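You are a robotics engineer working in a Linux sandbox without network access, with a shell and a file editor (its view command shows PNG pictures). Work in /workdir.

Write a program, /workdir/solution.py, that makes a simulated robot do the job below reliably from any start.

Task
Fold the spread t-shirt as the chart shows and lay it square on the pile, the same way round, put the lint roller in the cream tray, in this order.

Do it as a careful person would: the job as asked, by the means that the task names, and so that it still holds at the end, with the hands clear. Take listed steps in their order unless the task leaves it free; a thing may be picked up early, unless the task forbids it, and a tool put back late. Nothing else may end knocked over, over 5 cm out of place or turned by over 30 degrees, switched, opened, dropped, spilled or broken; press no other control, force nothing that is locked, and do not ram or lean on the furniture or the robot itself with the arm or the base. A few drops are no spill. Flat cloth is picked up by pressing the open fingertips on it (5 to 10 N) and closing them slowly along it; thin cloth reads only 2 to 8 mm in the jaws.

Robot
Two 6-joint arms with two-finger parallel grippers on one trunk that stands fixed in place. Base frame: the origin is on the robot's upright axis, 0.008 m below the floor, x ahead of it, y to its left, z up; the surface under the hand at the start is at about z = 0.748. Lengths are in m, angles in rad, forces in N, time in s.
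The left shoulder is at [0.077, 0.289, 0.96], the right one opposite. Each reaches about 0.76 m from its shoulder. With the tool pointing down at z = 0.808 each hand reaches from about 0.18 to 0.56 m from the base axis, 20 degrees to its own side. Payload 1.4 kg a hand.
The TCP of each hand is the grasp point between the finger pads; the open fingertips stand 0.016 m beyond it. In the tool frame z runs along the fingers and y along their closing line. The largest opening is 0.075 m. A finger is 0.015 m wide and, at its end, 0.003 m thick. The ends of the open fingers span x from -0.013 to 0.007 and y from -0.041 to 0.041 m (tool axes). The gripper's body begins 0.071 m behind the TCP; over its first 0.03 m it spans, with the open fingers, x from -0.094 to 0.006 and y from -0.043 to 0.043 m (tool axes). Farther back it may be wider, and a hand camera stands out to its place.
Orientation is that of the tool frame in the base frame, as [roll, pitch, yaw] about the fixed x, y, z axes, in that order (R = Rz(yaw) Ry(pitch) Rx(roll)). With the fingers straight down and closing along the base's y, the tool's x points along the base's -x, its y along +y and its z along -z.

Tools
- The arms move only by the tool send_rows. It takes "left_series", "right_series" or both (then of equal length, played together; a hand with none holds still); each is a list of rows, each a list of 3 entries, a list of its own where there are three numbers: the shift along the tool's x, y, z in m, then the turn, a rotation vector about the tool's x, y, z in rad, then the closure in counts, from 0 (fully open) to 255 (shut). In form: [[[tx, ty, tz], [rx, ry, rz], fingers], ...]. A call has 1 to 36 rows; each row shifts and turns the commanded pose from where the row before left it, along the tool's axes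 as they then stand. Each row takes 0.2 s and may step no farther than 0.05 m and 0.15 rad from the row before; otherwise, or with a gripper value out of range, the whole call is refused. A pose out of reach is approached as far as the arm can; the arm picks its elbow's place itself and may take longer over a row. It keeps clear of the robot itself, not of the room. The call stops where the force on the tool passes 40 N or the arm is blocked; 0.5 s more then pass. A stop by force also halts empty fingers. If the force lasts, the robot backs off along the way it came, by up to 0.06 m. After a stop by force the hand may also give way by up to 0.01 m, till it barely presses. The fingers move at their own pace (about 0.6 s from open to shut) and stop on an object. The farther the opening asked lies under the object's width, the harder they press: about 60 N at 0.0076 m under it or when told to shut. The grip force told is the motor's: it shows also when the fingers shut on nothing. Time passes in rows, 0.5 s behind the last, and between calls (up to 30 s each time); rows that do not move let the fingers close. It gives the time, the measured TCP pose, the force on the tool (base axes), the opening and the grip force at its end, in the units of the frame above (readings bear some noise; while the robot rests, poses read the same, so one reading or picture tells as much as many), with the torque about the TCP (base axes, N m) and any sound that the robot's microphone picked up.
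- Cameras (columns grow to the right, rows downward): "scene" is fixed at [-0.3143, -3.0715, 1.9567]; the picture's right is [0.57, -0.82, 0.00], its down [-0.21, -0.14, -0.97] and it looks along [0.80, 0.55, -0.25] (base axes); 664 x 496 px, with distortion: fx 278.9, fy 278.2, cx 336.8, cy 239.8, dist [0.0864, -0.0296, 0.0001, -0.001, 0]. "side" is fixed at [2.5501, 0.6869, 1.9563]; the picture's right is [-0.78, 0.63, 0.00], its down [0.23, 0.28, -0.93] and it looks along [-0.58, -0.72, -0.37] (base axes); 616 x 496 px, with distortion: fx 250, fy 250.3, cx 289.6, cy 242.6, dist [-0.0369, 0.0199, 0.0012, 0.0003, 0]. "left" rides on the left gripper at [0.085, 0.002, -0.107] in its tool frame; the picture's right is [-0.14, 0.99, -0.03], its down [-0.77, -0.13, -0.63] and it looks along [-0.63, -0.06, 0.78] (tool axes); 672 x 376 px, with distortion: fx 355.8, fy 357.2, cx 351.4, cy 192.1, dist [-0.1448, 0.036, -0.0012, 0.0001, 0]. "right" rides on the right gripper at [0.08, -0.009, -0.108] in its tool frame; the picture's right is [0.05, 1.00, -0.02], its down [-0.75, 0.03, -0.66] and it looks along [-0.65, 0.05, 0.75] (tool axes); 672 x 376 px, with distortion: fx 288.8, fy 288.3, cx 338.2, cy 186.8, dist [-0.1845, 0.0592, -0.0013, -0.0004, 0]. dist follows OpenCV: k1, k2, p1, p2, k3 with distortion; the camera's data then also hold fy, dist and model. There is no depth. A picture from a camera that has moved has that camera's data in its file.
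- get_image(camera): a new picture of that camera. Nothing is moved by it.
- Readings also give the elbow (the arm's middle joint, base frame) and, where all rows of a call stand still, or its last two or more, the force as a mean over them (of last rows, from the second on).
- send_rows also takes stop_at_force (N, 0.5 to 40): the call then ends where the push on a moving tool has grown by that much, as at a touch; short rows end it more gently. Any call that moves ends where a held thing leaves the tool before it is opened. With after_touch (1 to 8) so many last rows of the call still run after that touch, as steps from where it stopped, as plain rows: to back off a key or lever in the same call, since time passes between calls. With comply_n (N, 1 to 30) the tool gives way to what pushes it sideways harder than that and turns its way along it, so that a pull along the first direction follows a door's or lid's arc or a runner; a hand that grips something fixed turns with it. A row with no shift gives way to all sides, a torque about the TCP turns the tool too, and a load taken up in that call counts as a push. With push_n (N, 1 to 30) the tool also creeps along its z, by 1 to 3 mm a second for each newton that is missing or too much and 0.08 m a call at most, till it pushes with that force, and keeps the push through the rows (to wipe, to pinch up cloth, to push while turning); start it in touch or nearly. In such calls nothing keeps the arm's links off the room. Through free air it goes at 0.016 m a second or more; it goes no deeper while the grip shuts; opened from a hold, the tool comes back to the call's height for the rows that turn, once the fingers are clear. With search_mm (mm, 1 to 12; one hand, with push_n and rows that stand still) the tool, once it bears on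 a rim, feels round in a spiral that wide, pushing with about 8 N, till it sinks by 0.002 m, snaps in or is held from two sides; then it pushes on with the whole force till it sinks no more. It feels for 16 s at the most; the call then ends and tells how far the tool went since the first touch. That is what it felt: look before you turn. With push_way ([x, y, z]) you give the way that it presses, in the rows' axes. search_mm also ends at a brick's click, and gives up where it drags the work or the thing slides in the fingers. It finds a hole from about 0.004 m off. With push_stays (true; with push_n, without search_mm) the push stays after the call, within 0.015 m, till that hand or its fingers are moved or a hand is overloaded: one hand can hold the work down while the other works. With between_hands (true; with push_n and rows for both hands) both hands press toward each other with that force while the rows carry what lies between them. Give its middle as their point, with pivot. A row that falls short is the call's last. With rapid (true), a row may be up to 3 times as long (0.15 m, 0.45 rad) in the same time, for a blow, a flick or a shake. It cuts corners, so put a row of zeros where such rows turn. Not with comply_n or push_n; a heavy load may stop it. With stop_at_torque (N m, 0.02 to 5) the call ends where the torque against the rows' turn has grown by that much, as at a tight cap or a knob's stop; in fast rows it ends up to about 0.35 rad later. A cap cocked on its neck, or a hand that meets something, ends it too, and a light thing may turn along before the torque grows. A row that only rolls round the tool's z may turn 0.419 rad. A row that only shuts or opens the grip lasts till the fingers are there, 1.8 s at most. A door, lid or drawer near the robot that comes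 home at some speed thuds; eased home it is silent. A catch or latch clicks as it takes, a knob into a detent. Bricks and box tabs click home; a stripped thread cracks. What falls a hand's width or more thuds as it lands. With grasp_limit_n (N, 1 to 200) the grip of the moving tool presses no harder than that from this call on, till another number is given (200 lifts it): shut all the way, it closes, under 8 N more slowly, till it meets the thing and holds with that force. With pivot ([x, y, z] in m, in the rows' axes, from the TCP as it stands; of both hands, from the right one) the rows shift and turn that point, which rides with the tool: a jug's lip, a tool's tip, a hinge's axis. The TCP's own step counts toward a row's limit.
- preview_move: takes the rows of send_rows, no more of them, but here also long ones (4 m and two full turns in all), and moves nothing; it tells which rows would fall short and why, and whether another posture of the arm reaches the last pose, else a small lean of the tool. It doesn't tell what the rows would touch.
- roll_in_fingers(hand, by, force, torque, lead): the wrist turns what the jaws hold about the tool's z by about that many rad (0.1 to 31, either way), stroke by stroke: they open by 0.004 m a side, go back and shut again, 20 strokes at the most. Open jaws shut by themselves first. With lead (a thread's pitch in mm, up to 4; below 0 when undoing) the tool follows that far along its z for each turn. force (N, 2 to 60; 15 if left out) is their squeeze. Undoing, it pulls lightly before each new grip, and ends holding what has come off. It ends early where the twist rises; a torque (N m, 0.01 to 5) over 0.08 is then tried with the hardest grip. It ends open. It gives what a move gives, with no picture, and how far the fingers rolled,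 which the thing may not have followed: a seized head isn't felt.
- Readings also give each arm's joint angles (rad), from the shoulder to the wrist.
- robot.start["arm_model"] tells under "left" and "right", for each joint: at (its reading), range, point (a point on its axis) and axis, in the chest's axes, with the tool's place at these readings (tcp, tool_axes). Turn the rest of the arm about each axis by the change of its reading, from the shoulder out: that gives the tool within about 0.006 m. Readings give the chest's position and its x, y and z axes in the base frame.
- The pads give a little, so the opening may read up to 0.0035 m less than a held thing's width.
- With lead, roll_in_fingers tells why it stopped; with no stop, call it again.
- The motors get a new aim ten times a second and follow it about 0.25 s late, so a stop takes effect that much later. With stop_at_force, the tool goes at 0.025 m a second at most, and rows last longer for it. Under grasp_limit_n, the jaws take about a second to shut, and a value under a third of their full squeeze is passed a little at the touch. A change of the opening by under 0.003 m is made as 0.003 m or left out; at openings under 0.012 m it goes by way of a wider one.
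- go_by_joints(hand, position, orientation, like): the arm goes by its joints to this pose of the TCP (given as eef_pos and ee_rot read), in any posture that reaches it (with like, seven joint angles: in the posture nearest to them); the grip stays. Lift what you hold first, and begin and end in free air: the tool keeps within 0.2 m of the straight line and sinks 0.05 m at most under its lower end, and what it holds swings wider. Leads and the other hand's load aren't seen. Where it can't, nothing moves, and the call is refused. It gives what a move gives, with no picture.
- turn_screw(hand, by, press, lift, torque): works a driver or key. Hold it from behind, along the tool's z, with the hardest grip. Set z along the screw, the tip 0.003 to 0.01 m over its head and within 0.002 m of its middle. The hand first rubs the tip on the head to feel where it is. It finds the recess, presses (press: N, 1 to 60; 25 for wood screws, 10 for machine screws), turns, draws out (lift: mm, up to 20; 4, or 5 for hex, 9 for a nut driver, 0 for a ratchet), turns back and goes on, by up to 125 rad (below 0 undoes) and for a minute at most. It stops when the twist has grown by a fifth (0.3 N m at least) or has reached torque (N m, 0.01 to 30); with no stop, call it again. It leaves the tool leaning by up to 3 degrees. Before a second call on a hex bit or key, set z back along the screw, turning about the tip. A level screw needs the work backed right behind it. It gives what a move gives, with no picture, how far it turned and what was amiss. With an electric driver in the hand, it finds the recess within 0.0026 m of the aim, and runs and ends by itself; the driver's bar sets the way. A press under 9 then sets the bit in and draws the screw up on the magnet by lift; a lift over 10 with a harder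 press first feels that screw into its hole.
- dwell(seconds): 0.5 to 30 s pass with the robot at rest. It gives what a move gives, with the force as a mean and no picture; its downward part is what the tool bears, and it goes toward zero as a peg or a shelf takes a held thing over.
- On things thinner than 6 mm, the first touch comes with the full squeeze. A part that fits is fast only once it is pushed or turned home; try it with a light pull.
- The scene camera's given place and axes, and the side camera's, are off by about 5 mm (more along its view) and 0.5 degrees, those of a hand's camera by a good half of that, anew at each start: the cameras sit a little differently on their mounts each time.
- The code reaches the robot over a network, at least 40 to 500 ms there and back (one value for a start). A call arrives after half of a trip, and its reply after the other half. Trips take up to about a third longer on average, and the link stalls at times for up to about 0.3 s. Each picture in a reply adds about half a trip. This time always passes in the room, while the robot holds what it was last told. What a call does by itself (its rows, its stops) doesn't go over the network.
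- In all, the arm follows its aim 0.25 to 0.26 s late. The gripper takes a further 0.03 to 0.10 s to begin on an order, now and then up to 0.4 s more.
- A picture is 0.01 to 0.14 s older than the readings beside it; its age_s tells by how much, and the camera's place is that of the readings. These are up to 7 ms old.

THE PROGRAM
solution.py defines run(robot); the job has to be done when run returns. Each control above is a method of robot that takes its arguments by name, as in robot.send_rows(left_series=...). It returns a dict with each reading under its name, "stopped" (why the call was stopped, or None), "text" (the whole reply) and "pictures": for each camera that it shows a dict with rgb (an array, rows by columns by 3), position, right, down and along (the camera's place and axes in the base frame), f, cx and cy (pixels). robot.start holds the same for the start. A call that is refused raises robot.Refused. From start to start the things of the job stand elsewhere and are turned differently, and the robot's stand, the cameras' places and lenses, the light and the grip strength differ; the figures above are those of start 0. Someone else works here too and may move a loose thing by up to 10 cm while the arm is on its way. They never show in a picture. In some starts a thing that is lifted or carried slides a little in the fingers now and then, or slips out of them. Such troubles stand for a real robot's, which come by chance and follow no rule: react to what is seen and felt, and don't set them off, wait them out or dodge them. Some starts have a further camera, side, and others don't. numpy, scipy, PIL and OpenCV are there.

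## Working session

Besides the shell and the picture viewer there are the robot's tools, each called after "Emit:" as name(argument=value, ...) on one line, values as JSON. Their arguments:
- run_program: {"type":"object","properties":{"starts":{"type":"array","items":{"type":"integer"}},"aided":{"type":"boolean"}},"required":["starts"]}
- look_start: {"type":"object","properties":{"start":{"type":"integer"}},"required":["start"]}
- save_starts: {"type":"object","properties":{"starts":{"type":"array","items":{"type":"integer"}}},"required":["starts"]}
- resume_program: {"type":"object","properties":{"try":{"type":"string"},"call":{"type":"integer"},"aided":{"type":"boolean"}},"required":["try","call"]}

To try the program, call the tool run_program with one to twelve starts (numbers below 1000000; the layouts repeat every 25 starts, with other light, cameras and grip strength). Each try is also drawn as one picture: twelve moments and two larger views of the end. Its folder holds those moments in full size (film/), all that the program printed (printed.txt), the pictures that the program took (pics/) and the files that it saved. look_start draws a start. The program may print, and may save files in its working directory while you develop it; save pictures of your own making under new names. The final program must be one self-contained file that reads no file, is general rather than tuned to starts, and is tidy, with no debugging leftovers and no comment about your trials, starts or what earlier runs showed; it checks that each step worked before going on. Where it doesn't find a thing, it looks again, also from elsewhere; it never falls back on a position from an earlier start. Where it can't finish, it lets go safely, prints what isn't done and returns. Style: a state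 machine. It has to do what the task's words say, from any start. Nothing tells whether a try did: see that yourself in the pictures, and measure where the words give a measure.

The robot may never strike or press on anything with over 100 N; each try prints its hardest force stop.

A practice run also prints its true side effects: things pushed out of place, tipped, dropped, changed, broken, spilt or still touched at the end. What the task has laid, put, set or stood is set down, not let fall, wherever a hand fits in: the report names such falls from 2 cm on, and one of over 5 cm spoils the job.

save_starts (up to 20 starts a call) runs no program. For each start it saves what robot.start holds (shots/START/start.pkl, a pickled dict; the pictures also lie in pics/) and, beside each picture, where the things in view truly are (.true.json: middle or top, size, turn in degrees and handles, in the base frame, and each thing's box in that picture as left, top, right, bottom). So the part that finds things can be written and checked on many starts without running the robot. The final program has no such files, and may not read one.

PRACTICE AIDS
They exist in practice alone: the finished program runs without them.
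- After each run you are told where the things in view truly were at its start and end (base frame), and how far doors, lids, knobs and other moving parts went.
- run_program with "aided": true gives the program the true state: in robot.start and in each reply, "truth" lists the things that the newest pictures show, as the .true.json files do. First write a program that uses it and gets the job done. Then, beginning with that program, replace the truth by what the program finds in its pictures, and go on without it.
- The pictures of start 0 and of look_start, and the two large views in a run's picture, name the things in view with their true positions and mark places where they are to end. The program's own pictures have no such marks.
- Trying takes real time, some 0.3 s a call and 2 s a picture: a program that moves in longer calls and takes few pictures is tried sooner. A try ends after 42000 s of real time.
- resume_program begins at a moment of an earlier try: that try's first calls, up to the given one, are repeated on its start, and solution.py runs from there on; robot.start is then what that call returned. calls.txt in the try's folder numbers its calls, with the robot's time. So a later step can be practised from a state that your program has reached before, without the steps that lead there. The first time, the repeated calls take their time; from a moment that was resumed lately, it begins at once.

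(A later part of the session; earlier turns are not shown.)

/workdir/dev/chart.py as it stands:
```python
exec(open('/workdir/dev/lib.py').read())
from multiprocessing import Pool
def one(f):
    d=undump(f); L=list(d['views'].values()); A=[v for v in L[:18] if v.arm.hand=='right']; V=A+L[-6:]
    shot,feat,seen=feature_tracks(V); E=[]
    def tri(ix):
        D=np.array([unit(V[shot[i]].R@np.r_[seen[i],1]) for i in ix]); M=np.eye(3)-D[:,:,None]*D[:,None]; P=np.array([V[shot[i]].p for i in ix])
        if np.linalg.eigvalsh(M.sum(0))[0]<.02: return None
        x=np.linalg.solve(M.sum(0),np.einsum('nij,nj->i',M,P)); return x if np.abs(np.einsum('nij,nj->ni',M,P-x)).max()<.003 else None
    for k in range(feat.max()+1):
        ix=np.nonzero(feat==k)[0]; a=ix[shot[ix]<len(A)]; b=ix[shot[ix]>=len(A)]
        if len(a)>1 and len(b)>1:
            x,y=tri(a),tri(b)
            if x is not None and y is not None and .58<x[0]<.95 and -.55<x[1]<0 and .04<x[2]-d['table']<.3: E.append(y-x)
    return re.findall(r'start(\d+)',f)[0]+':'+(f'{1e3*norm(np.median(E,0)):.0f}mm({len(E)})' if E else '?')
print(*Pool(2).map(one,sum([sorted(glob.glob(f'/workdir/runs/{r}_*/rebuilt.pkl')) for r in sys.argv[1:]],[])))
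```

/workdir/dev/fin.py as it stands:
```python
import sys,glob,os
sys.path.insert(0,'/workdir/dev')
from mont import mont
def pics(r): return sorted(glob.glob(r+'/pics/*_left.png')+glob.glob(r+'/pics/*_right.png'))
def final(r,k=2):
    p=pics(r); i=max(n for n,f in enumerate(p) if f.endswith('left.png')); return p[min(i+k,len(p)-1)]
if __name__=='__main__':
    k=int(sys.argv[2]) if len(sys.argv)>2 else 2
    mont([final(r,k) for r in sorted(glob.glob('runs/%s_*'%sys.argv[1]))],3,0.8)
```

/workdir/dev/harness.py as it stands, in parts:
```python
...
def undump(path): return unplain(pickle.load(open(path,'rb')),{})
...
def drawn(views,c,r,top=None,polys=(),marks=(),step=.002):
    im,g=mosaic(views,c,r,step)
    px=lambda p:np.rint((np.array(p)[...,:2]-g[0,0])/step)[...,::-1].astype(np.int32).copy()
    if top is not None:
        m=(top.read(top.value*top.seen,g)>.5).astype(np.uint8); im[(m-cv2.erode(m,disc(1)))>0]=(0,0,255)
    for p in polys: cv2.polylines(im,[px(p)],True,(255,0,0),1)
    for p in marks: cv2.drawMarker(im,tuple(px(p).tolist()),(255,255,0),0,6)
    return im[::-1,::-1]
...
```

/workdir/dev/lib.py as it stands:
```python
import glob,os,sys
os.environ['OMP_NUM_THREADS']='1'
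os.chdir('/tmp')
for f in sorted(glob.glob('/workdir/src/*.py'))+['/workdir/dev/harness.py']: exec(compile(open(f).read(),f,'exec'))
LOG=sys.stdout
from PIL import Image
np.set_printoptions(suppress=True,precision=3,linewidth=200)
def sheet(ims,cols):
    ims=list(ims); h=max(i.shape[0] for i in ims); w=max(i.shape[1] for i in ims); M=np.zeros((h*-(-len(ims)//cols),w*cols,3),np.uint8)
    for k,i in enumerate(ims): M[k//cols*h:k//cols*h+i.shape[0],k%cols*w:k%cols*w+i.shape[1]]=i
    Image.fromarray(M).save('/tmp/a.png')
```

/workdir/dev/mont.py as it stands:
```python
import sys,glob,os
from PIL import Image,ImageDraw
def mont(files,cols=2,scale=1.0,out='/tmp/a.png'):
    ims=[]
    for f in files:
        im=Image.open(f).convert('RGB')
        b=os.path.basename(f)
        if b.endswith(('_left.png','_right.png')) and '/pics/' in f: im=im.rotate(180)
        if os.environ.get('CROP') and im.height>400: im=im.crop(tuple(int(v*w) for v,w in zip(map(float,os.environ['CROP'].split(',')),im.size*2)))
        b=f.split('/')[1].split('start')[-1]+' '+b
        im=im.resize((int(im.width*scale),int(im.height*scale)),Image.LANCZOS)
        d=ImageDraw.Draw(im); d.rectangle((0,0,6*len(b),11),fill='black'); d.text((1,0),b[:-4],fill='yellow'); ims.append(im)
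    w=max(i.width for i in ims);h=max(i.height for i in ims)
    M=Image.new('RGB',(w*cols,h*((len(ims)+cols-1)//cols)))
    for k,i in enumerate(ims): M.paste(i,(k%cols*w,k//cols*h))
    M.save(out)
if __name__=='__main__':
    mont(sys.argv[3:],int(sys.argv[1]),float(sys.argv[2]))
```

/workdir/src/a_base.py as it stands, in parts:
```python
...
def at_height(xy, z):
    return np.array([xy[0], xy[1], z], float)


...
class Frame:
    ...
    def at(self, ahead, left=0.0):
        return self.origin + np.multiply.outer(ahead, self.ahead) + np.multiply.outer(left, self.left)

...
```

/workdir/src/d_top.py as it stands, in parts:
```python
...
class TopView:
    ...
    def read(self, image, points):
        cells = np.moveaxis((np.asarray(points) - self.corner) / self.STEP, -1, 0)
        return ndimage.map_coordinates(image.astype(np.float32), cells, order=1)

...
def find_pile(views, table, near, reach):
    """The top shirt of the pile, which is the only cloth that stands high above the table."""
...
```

Emit:
run_program(starts=[234,238,241,243,245,246,248,250,254,255,257,258])

```text
start 234: the program ran to its end; ended at 398 s after 266 calls; force stops 0; side effects: none; picture: runs/054_start234/film.png
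truly, at the start (base frame, m): teal t-shirt middle [0.447, 0.295, 0.743], its own corners (two of the hem, then the upper outer ends) [[0.17, 0.363, 0.743], [0.294, 0.054, 0.743], [0.647, 0.103, 0.744], [0.459, 0.572, 0.744]], the middle of its top edge [0.635, 0.37, 0.743], 100% lying open; lint roller middle [0.365, -0.348, 0.76], turned -66.0 degrees; tee tray top [0.541, -0.202, 0.745], turned -84.0 degrees; folded teal t-shirt middle [0.335, -0.158, 0.791]; folded teal t-shirt middle [0.33, -0.158, 0.771]; folded teal t-shirt middle [0.336, -0.163, 0.751]; cream tray middle [0.541, -0.202, 0.757], turned -84.0 degrees
truly, at the end (base frame, m): teal t-shirt middle [0.336, -0.153, 0.804], its own corners (two of the hem, then the upper outer ends) [[0.415, -0.119, 0.801], [0.407, -0.214, 0.8], [0.38, -0.091, 0.813], [0.369, -0.19, 0.799]], the middle of its top edge [0.45, -0.141, 0.801], 27% lying open; lint roller middle [0.539, -0.199, 0.764], turned 6.0 degrees; tee tray top [0.541, -0.202, 0.745], turned -84.0 degrees; folded teal t-shirt middle [0.332, -0.158, 0.783]; folded teal t-shirt middle [0.328, -0.157, 0.766]; folded teal t-shirt middle [0.336, -0.163, 0.749]; cream tray middle [0.541, -0.202, 0.757], turned -84.0 degrees; small fig jam jar middle [0.403, -0.653, 0.769], turned -22.0 degrees; small pepper jelly jar middle [0.323, -0.676, 0.769], turned -110.0 degrees
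The shirt lies on the pile, within 15 mm of its edges.
The lint roller lies in the tray.

start 238: the program ran to its end; ended at 352 s after 266 calls; force stops 0; side effects: none; picture: runs/054_start238/film.png
truly, at the start (base frame, m): teal t-shirt middle [0.446, 0.258, 0.75], its own corners (two of the hem, then the upper outer ends) [[0.181, 0.364, 0.75], [0.261, 0.041, 0.75], [0.618, 0.041, 0.751], [0.497, 0.531, 0.751]], the middle of its top edge [0.643, 0.307, 0.75], 100% lying open; lint roller middle [0.356, -0.397, 0.769], turned -59.0 degrees; tee tray top [0.518, -0.239, 0.752], turned -86.0 degrees; folded teal t-shirt middle [0.33, -0.189, 0.798]; folded teal t-shirt middle [0.325, -0.188, 0.778]; folded teal t-shirt middle [0.331, -0.194, 0.758]; cream tray middle [0.518, -0.239, 0.763], turned -86.0 degrees; folding chart middle [0.731, -0.186, 0.881], turned -91.0 degrees
truly, at the end (base frame, m): teal t-shirt middle [0.328, -0.184, 0.811], its own corners (two of the hem, then the upper outer ends) [[0.401, -0.153, 0.808], [0.403, -0.219, 0.805], [0.388, -0.138, 0.817], [0.372, -0.214, 0.819]], the middle of its top edge [0.445, -0.179, 0.81], 27% lying open; lint roller middle [0.515, -0.233, 0.773], turned 2.0 degrees; tee tray top [0.518, -0.239, 0.752], turned -86.0 degrees; folded teal t-shirt middle [0.329, -0.188, 0.793]; folded teal t-shirt middle [0.324, -0.188, 0.775]; folded teal t-shirt middle [0.331, -0.194, 0.757]; cream tray middle [0.518, -0.239, 0.763], turned -86.0 degrees; small pepper jelly jar middle [0.289, -0.678, 0.779], turned -120.0 degrees
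The shirt lies on the pile, within 15 mm of its edges.
The lint roller lies in the tray.

start 241: the program ran to its end; ended at 450 s after 285 calls; force stops 0; side effects: none; picture: runs/054_start241/film.png
truly, at the start (base frame, m): teal t-shirt middle [0.57, 0.212, 0.747], its own corners (two of the hem, then the upper outer ends) [[0.317, 0.344, 0.747], [0.365, 0.014, 0.747], [0.72, -0.021, 0.748], [0.647, 0.478, 0.748]], the middle of its top edge [0.771, 0.241, 0.747], 100% lying open; lint roller middle [0.469, -0.405, 0.764], turned -86.0 degrees; tee tray top [0.629, -0.272, 0.749], turned -82.0 degrees; folded teal t-shirt middle [0.439, -0.199, 0.795]; folded teal t-shirt middle [0.433, -0.199, 0.774]; folded teal t-shirt middle [0.44, -0.203, 0.755]; cream tray middle [0.629, -0.272, 0.761], turned -82.0 degrees
truly, at the end (base frame, m): teal t-shirt middle [0.427, -0.206, 0.81], its own corners (two of the hem, then the upper outer ends) [[0.475, -0.156, 0.811], [0.504, -0.219, 0.805], [0.49, -0.156, 0.815], [0.452, -0.226, 0.803]], the middle of its top edge [0.549, -0.174, 0.807], 31% lying open; lint roller middle [0.624, -0.269, 0.768], turned 6.0 degrees; tee tray top [0.629, -0.272, 0.749], turned -82.0 degrees; folded teal t-shirt middle [0.438, -0.199, 0.79]; folded teal t-shirt middle [0.432, -0.199, 0.772]; folded teal t-shirt middle [0.44, -0.203, 0.754]; cream tray middle [0.629, -0.272, 0.761], turned -82.0 degrees
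fold_far_side: the left hand hasn't got a proper hold
The shirt lies on the pile, within 13 mm of its edges.
The lint roller lies in the tray.

start 243: the program ran to its end; ended at 343 s after 266 calls; force stops 0; side effects: none; picture: runs/054_start243/film.png
truly, at the start (base frame, m): teal t-shirt middle [0.542, 0.233, 0.744], its own corners (two of the hem, then the upper outer ends) [[0.282, 0.352, 0.743], [0.346, 0.025, 0.744], [0.702, 0.007, 0.744], [0.606, 0.502, 0.744]], the middle of its top edge [0.741, 0.272, 0.743], 100% lying open; lint roller middle [0.43, -0.363, 0.76], turned -110.0 degrees; tee tray top [0.638, -0.268, 0.746], turned -84.0 degrees; folded teal t-shirt middle [0.451, -0.153, 0.791]; folded teal t-shirt middle [0.446, -0.153, 0.771]; small pepper jelly jar middle [0.46, -0.716, 0.769], turned -141.0 degrees; small fig jam jar middle [0.523, -0.665, 0.769], turned -14.0 degrees; folded teal t-shirt middle [0.453, -0.158, 0.751]; small chow chow jar middle [0.406, -0.832, 0.769], turned -122.0 degrees
truly, at the end (base frame, m): teal t-shirt middle [0.437, -0.151, 0.807], its own corners (two of the hem, then the upper outer ends) [[0.514, -0.096, 0.805], [0.533, -0.168, 0.801], [0.486, -0.096, 0.814], [0.486, -0.182, 0.807]], the middle of its top edge [0.554, -0.132, 0.803], 29% lying open; lint roller middle [0.633, -0.264, 0.765], turned 3.0 degrees; tee tray top [0.638, -0.268, 0.746], turned -84.0 degrees; folded teal t-shirt middle [0.451, -0.153, 0.788]; folded teal t-shirt middle [0.445, -0.153, 0.769]; folded teal t-shirt middle [0.453, -0.158, 0.751]; cream tray middle [0.638, -0.268, 0.758], turned -84.0 degrees
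The shirt lies on the pile, within 15 mm of its edges.
The lint roller lies in the tray.

start 245: the program ran to its end; ended at 365 s after 266 calls; force stops 0; side effects: none; picture: runs/054_start245/film.png
truly, at the start (base frame, m): teal t-shirt middle [0.536, 0.228, 0.744], its own corners (two of the hem, then the upper outer ends) [[0.271, 0.333, 0.743], [0.352, 0.01, 0.744], [0.706, 0.01, 0.743], [0.587, 0.5, 0.744]], the middle of its top edge [0.733, 0.276, 0.743], 100% lying open; lint roller middle [0.434, -0.417, 0.76], turned -96.0 degrees; tee tray top [0.619, -0.265, 0.746], turned -71.0 degrees; folded teal t-shirt middle [0.397, -0.181, 0.791]; folded teal t-shirt middle [0.394, -0.186, 0.771]; folded teal t-shirt middle [0.401, -0.182, 0.751]; cream tray middle [0.619, -0.265, 0.757], turned -71.0 degrees
truly, at the end (base frame, m): teal t-shirt middle [0.403, -0.2, 0.805], its own corners (two of the hem, then the upper outer ends) [[0.421, -0.111, 0.804], [0.471, -0.121, 0.799], [0.38, -0.129, 0.814], [0.453, -0.188, 0.802]], the middle of its top edge [0.465, -0.097, 0.801], 28% lying open; lint roller middle [0.612, -0.259, 0.764], turned 17.0 degrees; tee tray top [0.619, -0.265, 0.746], turned -71.0 degrees; folded teal t-shirt middle [0.395, -0.185, 0.786]; folded teal t-shirt middle [0.393, -0.187, 0.768]; folded teal t-shirt middle [0.401, -0.183, 0.75]; cream tray middle [0.619, -0.265, 0.757], turned -71.0 degrees
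The shirt lies on the pile, within 20 mm of its edges.
The lint roller lies in the tray.

start 246: the program ran to its end; ended at 335 s after 266 calls; force stops 0; side effects: none; picture: runs/054_start246/film.png
truly, at the start (base frame, m): teal t-shirt middle [0.562, 0.276, 0.749], its own corners (two of the hem, then the upper outer ends) [[0.294, 0.375, 0.749], [0.383, 0.054, 0.749], [0.739, 0.063, 0.75], [0.604, 0.55, 0.75]], the middle of its top edge [0.757, 0.33, 0.749], 100% lying open; lint roller middle [0.386, -0.342, 0.765], turned -112.0 degrees; tee tray top [0.443, -0.468, 0.751], turned 8.0 degrees; folded teal t-shirt middle [0.432, -0.163, 0.797]; folded teal t-shirt middle [0.427, -0.163, 0.777]; folded teal t-shirt middle [0.433, -0.168, 0.757]; cream tray middle [0.443, -0.468, 0.762], turned 8.0 degrees; folding chart middle [0.746, -0.259, 0.88], turned -100.0 degrees
truly, at the end (base frame, m): teal t-shirt middle [0.416, -0.163, 0.812], its own corners (two of the hem, then the upper outer ends) [[0.469, -0.137, 0.806], [0.497, -0.165, 0.806], [0.48, -0.123, 0.809], [0.458, -0.197, 0.818]], the middle of its top edge [0.535, -0.152, 0.809], 28% lying open; lint roller middle [0.449, -0.469, 0.769], turned -83.0 degrees; tee tray top [0.443, -0.468, 0.751], turned 8.0 degrees; folded teal t-shirt middle [0.431, -0.163, 0.792]; folded teal t-shirt middle [0.426, -0.163, 0.774]; folded teal t-shirt middle [0.433, -0.168, 0.756]; cream tray middle [0.443, -0.468, 0.762], turned 8.0 degrees
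The shirt lies on the pile, within 8 mm of its edges.
The lint roller lies in the tray.

start 248: the program ran to its end; ended at 356 s after 266 calls; force stops 0; side effects: none; picture: runs/054_start248/film.png
truly, at the start (base frame, m): teal t-shirt middle [0.497, 0.225, 0.741], its own corners (two of the hem, then the upper outer ends) [[0.263, 0.39, 0.741], [0.266, 0.057, 0.741], [0.613, -0.026, 0.742], [0.609, 0.479, 0.742]], the middle of its top edge [0.699, 0.227, 0.741], 100% lying open; lint roller middle [0.303, -0.471, 0.758], turned -56.0 degrees; tee tray top [0.503, -0.319, 0.743], turned -107.0 degrees; folded teal t-shirt middle [0.325, -0.228, 0.789]; folded teal t-shirt middle [0.32, -0.226, 0.768]; folded teal t-shirt middle [0.325, -0.233, 0.749]; cream tray middle [0.503, -0.319, 0.753], turned -107.0 degrees
truly, at the end (base frame, m): teal t-shirt middle [0.304, -0.225, 0.808], its own corners (two of the hem, then the upper outer ends) [[0.371, -0.225, 0.806], [0.374, -0.26, 0.803], [0.366, -0.187, 0.819], [0.362, -0.275, 0.806]], the middle of its top edge [0.418, -0.277, 0.8], 29% lying open; lint roller middle [0.505, -0.314, 0.762], turned -18.0 degrees; tee tray top [0.503, -0.319, 0.743], turned -107.0 degrees; folded teal t-shirt middle [0.324, -0.227, 0.786]; folded teal t-shirt middle [0.319, -0.226, 0.767]; folded teal t-shirt middle [0.325, -0.233, 0.748]; cream tray middle [0.503, -0.319, 0.753], turned -107.0 degrees
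The shirt lies on the pile, within 20 mm of its edges.
The lint roller lies in the tray.

start 250: the program ran to its end; ended at 373 s after 266 calls; force stops 0; side effects: none; picture: runs/054_start250/film.png
truly, at the start (base frame, m): teal t-shirt middle [0.589, 0.255, 0.75], its own corners (two of the hem, then the upper outer ends) [[0.364, 0.431, 0.749], [0.35, 0.098, 0.75], [0.693, -0.002, 0.75], [0.713, 0.503, 0.75]], the middle of its top edge [0.791, 0.247, 0.749], 100% lying open; lint roller middle [0.413, -0.414, 0.768], turned -117.0 degrees; tee tray top [0.588, -0.281, 0.752], turned -91.0 degrees; folded teal t-shirt middle [0.389, -0.241, 0.797]; folded teal t-shirt middle [0.384, -0.238, 0.777]; folded teal t-shirt middle [0.388, -0.246, 0.757]; cream tray middle [0.588, -0.281, 0.763], turned -91.0 degrees
truly, at the end (base frame, m): teal t-shirt middle [0.372, -0.236, 0.814], its own corners (two of the hem, then the upper outer ends) [[0.455, -0.234, 0.81], [0.422, -0.292, 0.811], [0.439, -0.209, 0.822], [0.37, -0.294, 0.81]], the middle of its top edge [0.48, -0.29, 0.809], 28% lying open; lint roller middle [0.585, -0.279, 0.772], turned -2.0 degrees; tee tray top [0.588, -0.281, 0.752], turned -91.0 degrees; folded teal t-shirt middle [0.388, -0.24, 0.793]; folded teal t-shirt middle [0.384, -0.238, 0.775]; folded teal t-shirt middle [0.387, -0.246, 0.757]; cream tray middle [0.588, -0.281, 0.763], turned -91.0 degrees
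The shirt lies on the pile, within 9 mm of its edges.
The lint roller lies in the tray.

start 254: the program ran to its end; ended at 369 s after 267 calls; force stops 0; side effects: none; picture: runs/054_start254/film.png
truly, at the start (base frame, m): teal t-shirt middle [0.507, 0.136, 0.74], its own corners (two of the hem, then the upper outer ends) [[0.287, 0.318, 0.739], [0.264, -0.015, 0.74], [0.604, -0.123, 0.74], [0.638, 0.38, 0.74]], the middle of its top edge [0.709, 0.122, 0.739], 100% lying open; lint roller middle [0.335, -0.498, 0.756], turned -141.0 degrees; tee tray top [0.548, -0.38, 0.741], turned -94.0 degrees; small pepper jelly jar middle [0.204, -0.808, 0.765], turned -84.0 degrees; small fig jam jar middle [0.32, -0.807, 0.765], turned -56.0 degrees; folded teal t-shirt middle [0.38, -0.229, 0.787]; folded teal t-shirt middle [0.374, -0.228, 0.767]; small chow chow jar middle [0.2, -0.895, 0.765], turned -111.0 degrees; folded teal t-shirt middle [0.381, -0.234, 0.747]; small peach jam jar middle [0.288, -0.908, 0.765], turned 172.0 degrees; cream tray middle [0.548, -0.38, 0.752], turned -94.0 degrees
truly, at the end (base frame, m): teal t-shirt middle [0.372, -0.228, 0.802], its own corners (two of the hem, then the upper outer ends) [[0.439, -0.202, 0.799], [0.448, -0.271, 0.795], [0.439, -0.189, 0.807], [0.396, -0.269, 0.802]], the middle of its top edge [0.49, -0.241, 0.799], 29% lying open; lint roller middle [0.539, -0.375, 0.76], turned -4.0 degrees; tee tray top [0.548, -0.38, 0.741], turned -94.0 degrees; folded teal t-shirt middle [0.379, -0.229, 0.783]; folded teal t-shirt middle [0.374, -0.228, 0.764]; folded teal t-shirt middle [0.38, -0.234, 0.746]; cream tray middle [0.548, -0.38, 0.752], turned -94.0 degrees; folding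 chart middle [0.703, -0.386, 0.87], turned -94.0 degrees
The shirt lies on the pile, within 12 mm of its edges.
The lint roller lies in the tray.

start 255: the program ran to its end; ended at 424 s after 266 calls; force stops 0; side effects: none; picture: runs/054_start255/film.png
truly, at the start (base frame, m): teal t-shirt middle [0.49, 0.142, 0.749], its own corners (two of the hem, then the upper outer ends) [[0.261, 0.313, 0.748], [0.255, -0.02, 0.749], [0.6, -0.113, 0.749], [0.609, 0.392, 0.749]], the middle of its top edge [0.693, 0.138, 0.748], 100% lying open; lint roller middle [0.351, -0.447, 0.766], turned -79.0 degrees; tee tray top [0.564, -0.332, 0.751], turned -77.0 degrees; folded teal t-shirt middle [0.357, -0.245, 0.796]; folded teal t-shirt middle [0.351, -0.245, 0.776]; folded teal t-shirt middle [0.358, -0.25, 0.756]; cream tray middle [0.564, -0.332, 0.762], turned -77.0 degrees
truly, at the end (base frame, m): teal t-shirt middle [0.351, -0.239, 0.809], its own corners (two of the hem, then the upper outer ends) [[0.425, -0.155, 0.811], [0.441, -0.275, 0.807], [0.402, -0.183, 0.817], [0.397, -0.254, 0.805]], the middle of its top edge [0.474, -0.224, 0.808], 30% lying open; lint roller middle [0.573, -0.33, 0.771], turned 13.0 degrees; tee tray top [0.564, -0.332, 0.751], turned -77.0 degrees; folded teal t-shirt middle [0.355, -0.244, 0.791]; folded teal t-shirt middle [0.35, -0.245, 0.773]; folded teal t-shirt middle [0.358, -0.25, 0.755]; cream tray middle [0.564, -0.332, 0.762], turned -77.0 degrees
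The shirt lies on the pile, within 20 mm of its edges.
The lint roller lies in the tray.

start 257: the program ran to its end; ended at 465 s after 266 calls; force stops 0; side effects: none; picture: runs/054_start257/film.png
truly, at the start (base frame, m): teal t-shirt middle [0.518, 0.146, 0.751], its own corners (two of the hem, then the upper outer ends) [[0.326, 0.356, 0.751], [0.258, 0.03, 0.751], [0.579, -0.124, 0.752], [0.682, 0.369, 0.752]], the middle of its top edge [0.717, 0.104, 0.751], 100% lying open; lint roller middle [0.306, -0.452, 0.769], turned -91.0 degrees; tee tray top [0.497, -0.365, 0.753], turned -107.0 degrees; folded teal t-shirt middle [0.315, -0.294, 0.799]; folded teal t-shirt middle [0.309, -0.294, 0.778]; folded teal t-shirt middle [0.316, -0.299, 0.759]; cream tray middle [0.497, -0.365, 0.764], turned -107.0 degrees; folding chart middle [0.721, -0.283, 0.882], turned -94.0 degrees
truly, at the end (base frame, m): teal t-shirt middle [0.295, -0.293, 0.819], its own corners (two of the hem, then the upper outer ends) [[0.362, -0.255, 0.813], [0.368, -0.311, 0.819], [0.351, -0.24, 0.827], [0.34, -0.339, 0.815]], the middle of its top edge [0.419, -0.285, 0.811], 28% lying open; lint roller middle [0.504, -0.359, 0.773], turned -19.0 degrees; tee tray top [0.497, -0.365, 0.753], turned -107.0 degrees; folded teal t-shirt middle [0.314, -0.294, 0.797]; folded teal t-shirt middle [0.309, -0.294, 0.778]; folded teal t-shirt middle [0.316, -0.299, 0.758]; cream tray middle [0.497, -0.365, 0.764], turned -107.0 degrees; folding chart middle [0.721, -0.283, 0.882], turned -94.0 degrees
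The shirt lies on the pile, within 6 mm of its edges.
The lint roller lies in the tray.

start 258: the program ran to its end; ended at 400 s after 266 calls; force stops 0; side effects: none; picture: runs/054_start258/film.png
truly, at the start (base frame, m): teal t-shirt middle [0.492, 0.148, 0.743], its own corners (two of the hem, then the upper outer ends) [[0.245, 0.291, 0.743], [0.278, -0.04, 0.743], [0.63, -0.092, 0.744], [0.581, 0.41, 0.744]], the middle of its top edge [0.694, 0.168, 0.743], 100% lying open; lint roller middle [0.353, -0.529, 0.761], turned -93.0 degrees; tee tray top [0.529, -0.357, 0.745], turned -91.0 degrees; folded teal t-shirt middle [0.342, -0.31, 0.79]; folded teal t-shirt middle [0.337, -0.309, 0.77]; folded teal t-shirt middle [0.342, -0.314, 0.751]; cream tray middle [0.529, -0.357, 0.756], turned -91.0 degrees; folding chart middle [0.738, -0.314, 0.874], turned -86.0 degrees
truly, at the end (base frame, m): teal t-shirt middle [0.335, -0.305, 0.802], its own corners (two of the hem, then the upper outer ends) [[0.418, -0.282, 0.803], [0.399, -0.355, 0.805], [0.381, -0.244, 0.812], [0.358, -0.342, 0.805]], the middle of its top edge [0.453, -0.306, 0.803], 27% lying open; lint roller middle [0.524, -0.357, 0.765], turned -1.0 degrees; tee tray top [0.529, -0.357, 0.745], turned -91.0 degrees; folded teal t-shirt middle [0.337, -0.309, 0.784]; folded teal t-shirt middle [0.335, -0.308, 0.766]; folded teal t-shirt middle [0.342, -0.314, 0.749]; cream tray middle [0.529, -0.357, 0.756], turned -91.0 degrees
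The shirt lies on the pile, within 10 mm of its edges.
The lint roller lies in the tray.
```

Emit:
save_starts(starts=[234,238,241,243,245,246,248,250,254,255,257,258])

```text
shots/234: start.pkl, pics/000_scene.true.json, pics/000_right.true.json, pics/000_left.true.json, pics/000_side.true.json
shots/238: start.pkl, pics/000_scene.true.json, pics/000_right.true.json, pics/000_left.true.json, pics/000_side.true.json
shots/241: start.pkl, pics/000_scene.true.json, pics/000_right.true.json, pics/000_left.true.json, pics/000_side.true.json
shots/243: start.pkl, pics/000_scene.true.json, pics/000_right.true.json, pics/000_left.true.json, pics/000_side.true.json
shots/245: start.pkl, pics/000_scene.true.json, pics/000_right.true.json, pics/000_left.true.json, pics/000_side.true.json
shots/246: start.pkl, pics/000_scene.true.json, pics/000_right.true.json, pics/000_left.true.json
shots/248: start.pkl, pics/000_scene.true.json, pics/000_right.true.json, pics/000_left.true.json, pics/000_side.true.json
shots/250: start.pkl, pics/000_scene.true.json, pics/000_right.true.json, pics/000_left.true.json, pics/000_side.true.json
shots/254: start.pkl, pics/000_scene.true.json, pics/000_right.true.json, pics/000_left.true.json, pics/000_side.true.json
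shots/255: start.pkl, pics/000_scene.true.json, pics/000_right.true.json, pics/000_left.true.json, pics/000_side.true.json
shots/257: start.pkl, pics/000_scene.true.json, pics/000_right.true.json, pics/000_left.true.json, pics/000_side.true.json
shots/258: start.pkl, pics/000_scene.true.json, pics/000_right.true.json, pics/000_left.true.json, pics/000_side.true.json
```

```bash
cd /workdir && ls runs | tail -15 && cmp solution.py old/solution_053.py && wc solution.py && cat dev/tops.py && cat dev/rebuild.py
```

```text
052_start233
052_start235
052_start236
054_start234
054_start238
054_start241
054_start243
054_start245
054_start246
054_start248
054_start250
054_start254
054_start255
054_start257
054_start258
 1483  8889 75130 solution.py
exec(open('/workdir/dev/lib.py').read())
ims=[]
for f in sorted(glob.glob(f'/workdir/runs/{sys.argv[1]}_*/rebuilt.pkl')):
    d=undump(f); L=list(d['views'].values()); H=''.join(v.arm.hand[0] for v in L); i=H.rindex('rrrllllrrr')
    b=find_pile(L[i:i+3],d['table'],(.38,-.23),.26); n=find_pile(L[i+7:i+10],d['table'],b.origin,.24)
    im=np.ascontiguousarray(drawn(L[i+7:i+10],at_height(b.origin,b.z+.012),.17,None,[b.at(*packet_outline(*b.sizes).T),b.at(*((b.sizes/2+.025)*[(1,1),(1,-1),(-1,-1),(-1,1)]).T)],step=.0012))
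    s=re.findall(r'start(\d+)',f)[0]; cv2.putText(im,s,(3,14),0,.5,(0,0,0),2); ims.append(im)
    print(s,'shift',np.rint(1e3*b.of(n.origin)),'size',np.rint(1e3*(n.sizes-b.sizes)),'turn',round(np.degrees(n.heading-b.heading)))
sheet(ims,6)
exec(open('/workdir/dev/lib.py').read())
import json
def one(R):
    s=int(R.split('start')[1]); st=pickle.load(open(f'/workdir/shots/{s}/start.pkl','rb'))
    arms={h:Arm(st,h) for h in HANDS}; mounts={h:View(st['pictures'][h],arms[h],arms[OTHER[h]]).mount for h in HANDS}
    views={}; fs=[f for f in sorted(glob.glob(R+'/pics/*.json')) if 'true' not in f and re.search('(left|right).json',f) and '/000_' not in f]
    for f in fs:
        h='left' if 'left' in f else 'right'; a=arms[h]; P=json.load(open(f)); P['rgb']=np.array(Image.open(f[:-4]+'png').convert('RGB'))
        A=Rotation.from_matrix(np.array([P[k] for k in('right','down','along')]).T).as_matrix()
        def res(q):
            p,Rr=a.chain(q)[:2]; return np.r_[p+Rr@mounts[h][0]-P['position'],.3*rotvec(Rr@mounts[h][1]@A.T)]
        r=min((least_squares(res,np.clip(q0,a.low,a.high),bounds=(a.low-.2,a.high+.1)) for q0 in (a.joints,np.array([0,.5,1.5,1,QUARTER,0]))),key=lambda r:r.cost)
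        a.joints=r.x; a.opening=.075; views[int(os.path.basename(f)[:3])]=View(P,a,arms[OTHER[h]])
    L=list(views.values()); S=L[:18]
    for l,r in zip(S[::2],S[1::2]): l.other_joints=r.joints; l.place()
    pts=calibrate(arms,S); flat=pts[(np.abs(pts-(.5,.2,.75))<(.25,.25,.1)).all(1)]; flat=flat[np.abs(flat[:,2]-np.median(flat[:,2]))<.008]
    table=level(arms,S,pts,flat)[1]-.004
    for v in L[18:]: v.place()
    dump(R+'/rebuilt',dict(views=views,table=table)); return s,table,len(L)
from multiprocessing import Pool
print(Pool(2).map(one,sys.argv[1:]))
```

```bash
cd /workdir && time python3 dev/rebuild.py /workdir/runs/054_start* && python3 dev/tops.py 054 && cp /tmp/a.png /tmp/tops054.png
```

```text
[(234, np.float64(0.7440186303016182), 55), (238, np.float64(0.7507097970499338), 55), (241, np.float64(0.7437270914725246), 59), (243, np.float64(0.7391771281994649), 55), (245, np.float64(0.7413392041806114), 55), (246, np.float64(0.746266382679557), 55), (248, np.float64(0.7387930102652395), 55), (250, np.float64(0.7440110480056179), 55), (254, np.float64(0.7361814152610168), 55), (255, np.float64(0.7503190323528014), 55), (257, np.float64(0.7483386789036383), 55), (258, np.float64(0.7459290628674135), 55)]
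234 shift [5. 2.] size [19.  2.] turn 1
238 shift [6. 3.] size [14.  5.] turn 1
241 shift [ 3. -5.] size [18. 15.] turn -1
243 shift [-1.  3.] size [10. 14.] turn 3
245 shift [-4. -9.] size [-1. 13.] turn -2
246 shift [-3. -0.] size [8. 7.] turn 1
248 shift [-8. -3.] size [10.  9.] turn -5
250 shift [-4. -4.] size [6. 3.] turn -1
254 shift [ 2. -2.] size [ 7. 11.] turn -3
255 shift [7. 4.] size [21. 17.] turn -2
257 shift [-1. -0.] size [ 0. 12.] turn -1
258 shift [3. 2.] size [14.  2.] turn 0
real	1m6.172s
user	2m5.928s
sys	0m2.276s
```

View /tmp/tops054.png

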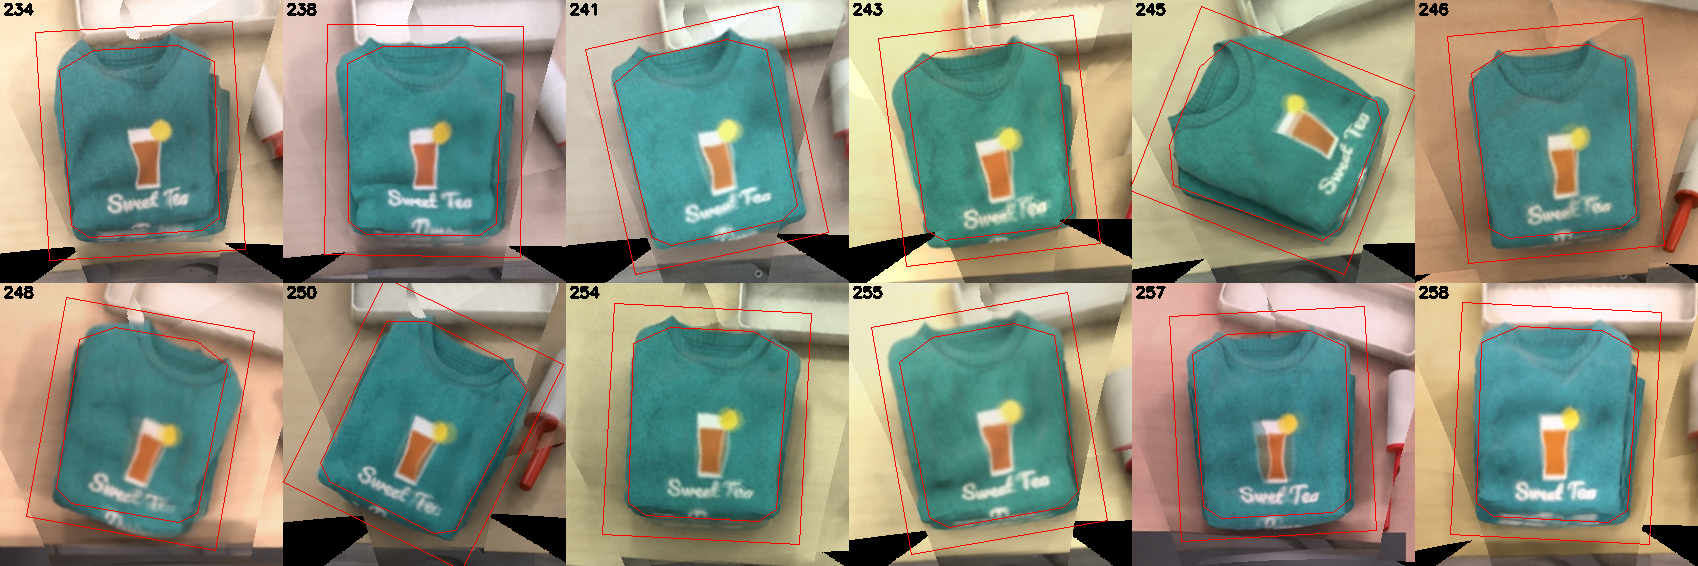

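```bash
cd /workdir && python3 dev/chart.py 054; cp /tmp/a.png /tmp/chart054.png; python3 dev/fin.py 054; cp /tmp/a.png /tmp/fin054.png
```

```text
234:5mm(41) 238:4mm(24) 241:3mm(28) 243:2mm(46) 245:5mm(20) 246:8mm(18) 248:9mm(63) 250:5mm(32) 254:6mm(20) 255:6mm(49) 257:12mm(30) 258:4mm(86)
```

View /tmp/fin054.png

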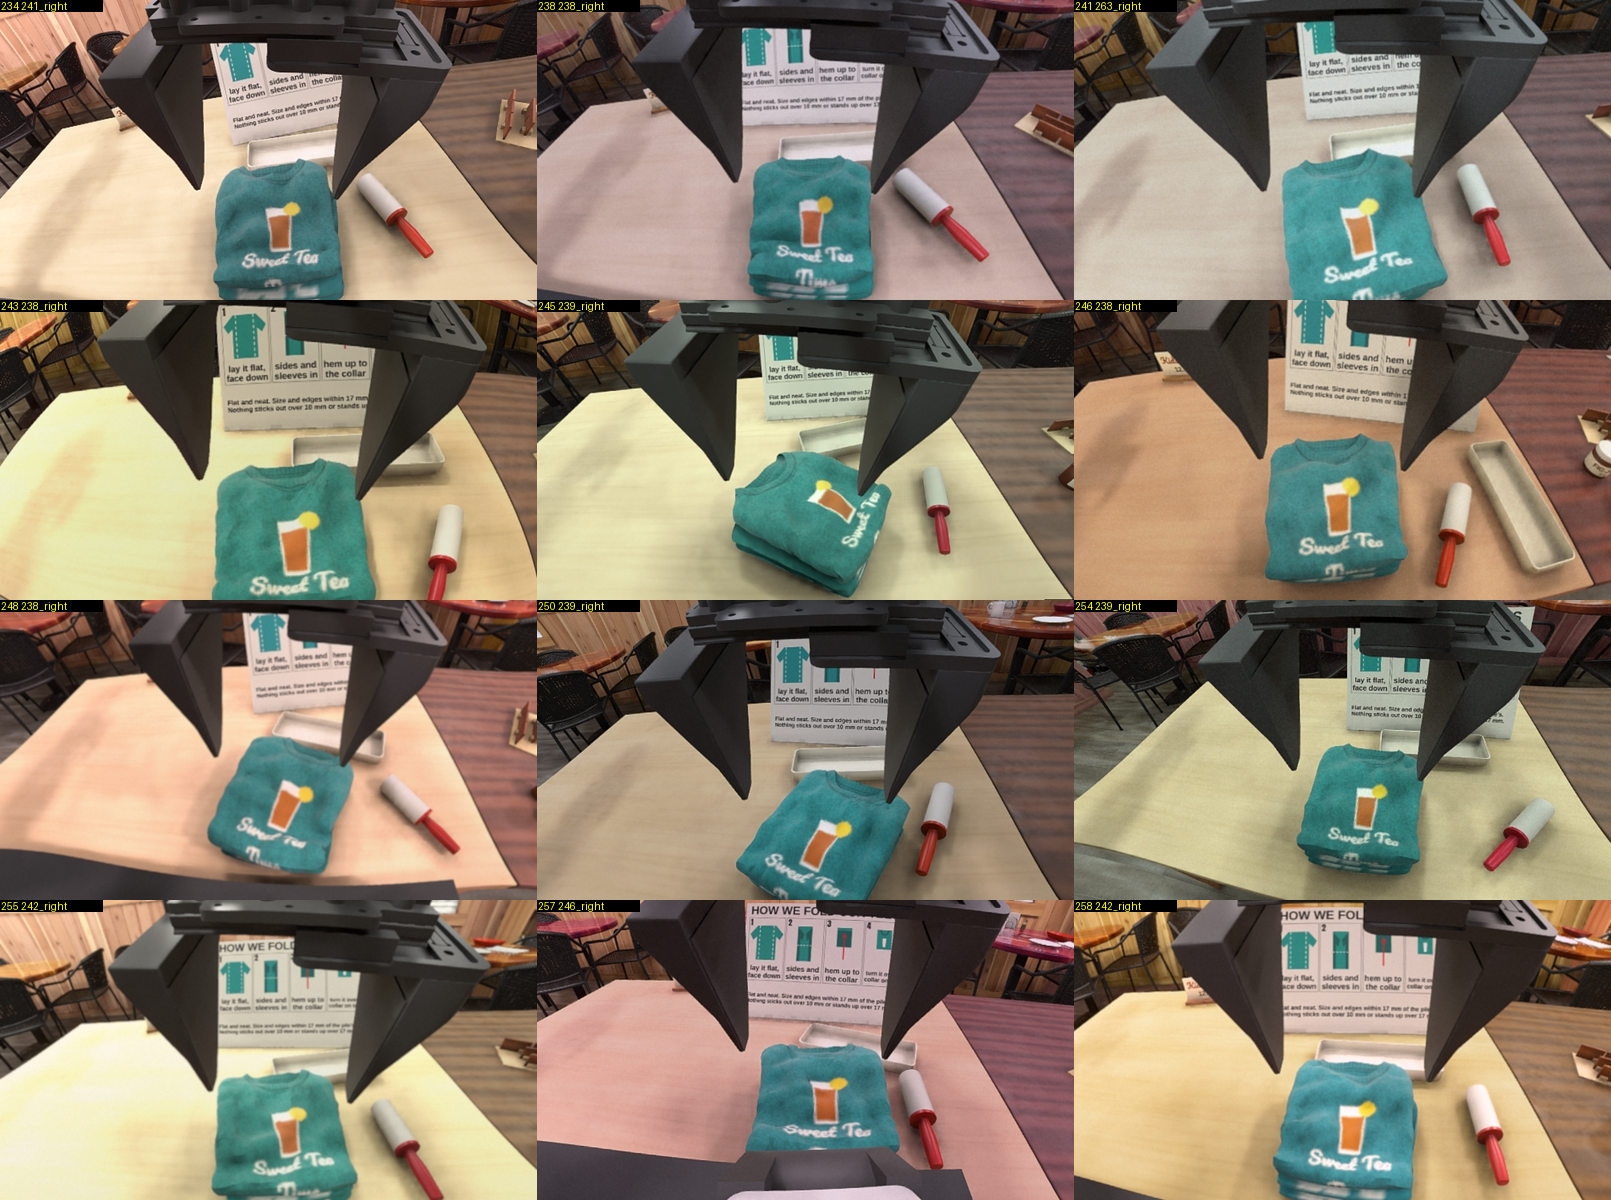

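```bash
cd /workdir && ls runs/054_start255 runs/054_start255/film && for s in runs/054_start*; do echo "== $s"; cat $s/printed.txt; done
```

```text
runs/054_start255:
calls.txt
film
film.png
pics
printed.txt
rebuilt.pkl
solution.py

runs/054_start255/film:
00_0s.png
01_26s.png
02_51s.png
03_77s.png
04_95s.png
05_127s.png
06_152s.png
07_190s.png
08_228s.png
09_291s.png
10_344s.png
11_424s.png
== runs/054_start234
The shirt lies on the pile, within 15 mm of its edges.
The lint roller lies in the tray.
== runs/054_start238
The shirt lies on the pile, within 15 mm of its edges.
The lint roller lies in the tray.
== runs/054_start241
fold_far_side: the left hand hasn't got a proper hold
The shirt lies on the pile, within 13 mm of its edges.
The lint roller lies in the tray.
== runs/054_start243
The shirt lies on the pile, within 15 mm of its edges.
The lint roller lies in the tray.
== runs/054_start245
The shirt lies on the pile, within 20 mm of its edges.
The lint roller lies in the tray.
== runs/054_start246
The shirt lies on the pile, within 8 mm of its edges.
The lint roller lies in the tray.
== runs/054_start248
The shirt lies on the pile, within 20 mm of its edges.
The lint roller lies in the tray.
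== runs/054_start250
The shirt lies on the pile, within 9 mm of its edges.
The lint roller lies in the tray.
== runs/054_start254
The shirt lies on the pile, within 12 mm of its edges.
The lint roller lies in the tray.
== runs/054_start255
The shirt lies on the pile, within 20 mm of its edges.
The lint roller lies in the tray.
== runs/054_start257
The shirt lies on the pile, within 6 mm of its edges.
The lint roller lies in the tray.
== runs/054_start258
The shirt lies on the pile, within 10 mm of its edges.
The lint roller lies in the tray.
```

```bash
cd /workdir && cat dev/mont.py; ls runs/054_start255/pics | grep png | tail -22; cat > /tmp/close.py <<'E'
exec(open('/workdir/dev/lib.py').read())
ims=[]
for s in (245,248,255):
    d=undump(f'/workdir/runs/054_start{s}/rebuilt.pkl'); K=list(d['views']); L=list(d['views'].values()); H=''.join(v.arm.hand[0] for v in L); i=H.rindex('rrrllllrrr')
    b=find_pile(L[i:i+3],d['table'],(.38,-.23),.26)
    print(s,b.origin,b.sizes,np.degrees(b.heading),b.z-d['table'],K[i:i+10])
    for views,dz in ((L[i:i+3],0),(L[i+7:i+10],.012)):
        box=lambda m:b.at(*((b.sizes/2+m)*[(1,1),(1,-1),(-1,-1),(-1,1)]).T)
        im=np.ascontiguousarray(drawn(views,at_height(b.origin,b.z+dz),.19,None,[box(0),box(.017),box(.025)],step=.0007))
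        cv2.putText(im,f'{s} {"after" if dz else "before"}',(3,14),0,.5,(0,0,0),2); ims.append(im)
sheet(ims[::2]+ims[1::2],3)
E
python3 /tmp/close.py
```

```text
import sys,glob,os
from PIL import Image,ImageDraw
def mont(files,cols=2,scale=1.0,out='/tmp/a.png'):
    ims=[]
    for f in files:
        im=Image.open(f).convert('RGB')
        b=os.path.basename(f)
        if b.endswith(('_left.png','_right.png')) and '/pics/' in f: im=im.rotate(180)
        if os.environ.get('CROP') and im.height>400: im=im.crop(tuple(int(v*w) for v,w in zip(map(float,os.environ['CROP'].split(',')),im.size*2)))
        b=f.split('/')[1].split('start')[-1]+' '+b
        im=im.resize((int(im.width*scale),int(im.height*scale)),Image.LANCZOS)
        d=ImageDraw.Draw(im); d.rectangle((0,0,6*len(b),11),fill='black'); d.text((1,0),b[:-4],fill='yellow'); ims.append(im)
    w=max(i.width for i in ims);h=max(i.height for i in ims)
    M=Image.new('RGB',(w*cols,h*((len(ims)+cols-1)//cols)))
    for k,i in enumerate(ims): M.paste(i,(k%cols*w,k//cols*h))
    M.save(out)
if __name__=='__main__':
    mont(sys.argv[3:],int(sys.argv[1]),float(sys.argv[2]))
172_right.png
178_left.png
181_left.png
184_left.png
234_left.png
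239_right.png
242_right.png
246_right.png
249_right.png
252_right.png
255_right.png
258_right.png
262_right.png
265_right.png
268_right.png
277_right.png
286_right.png
289_right.png
293_right.png
296_right.png
299_right.png
302_right.png
245 [ 0.392 -0.185] [0.227 0.187] 68.61897250384125 0.04600000000000004 [162, 166, 169, 175, 178, 181, 231, 236, 239, 243]
248 [ 0.32  -0.225] [0.218 0.18 ] -10.222639459986727 0.05400000000000005 [161, 164, 168, 173, 176, 180, 230, 235, 238, 241]
255 [ 0.348 -0.245] [0.227 0.189] 9.947563233745434 0.04600000000000004 [165, 169, 172, 178, 181, 184, 234, 239, 242, 246]
```

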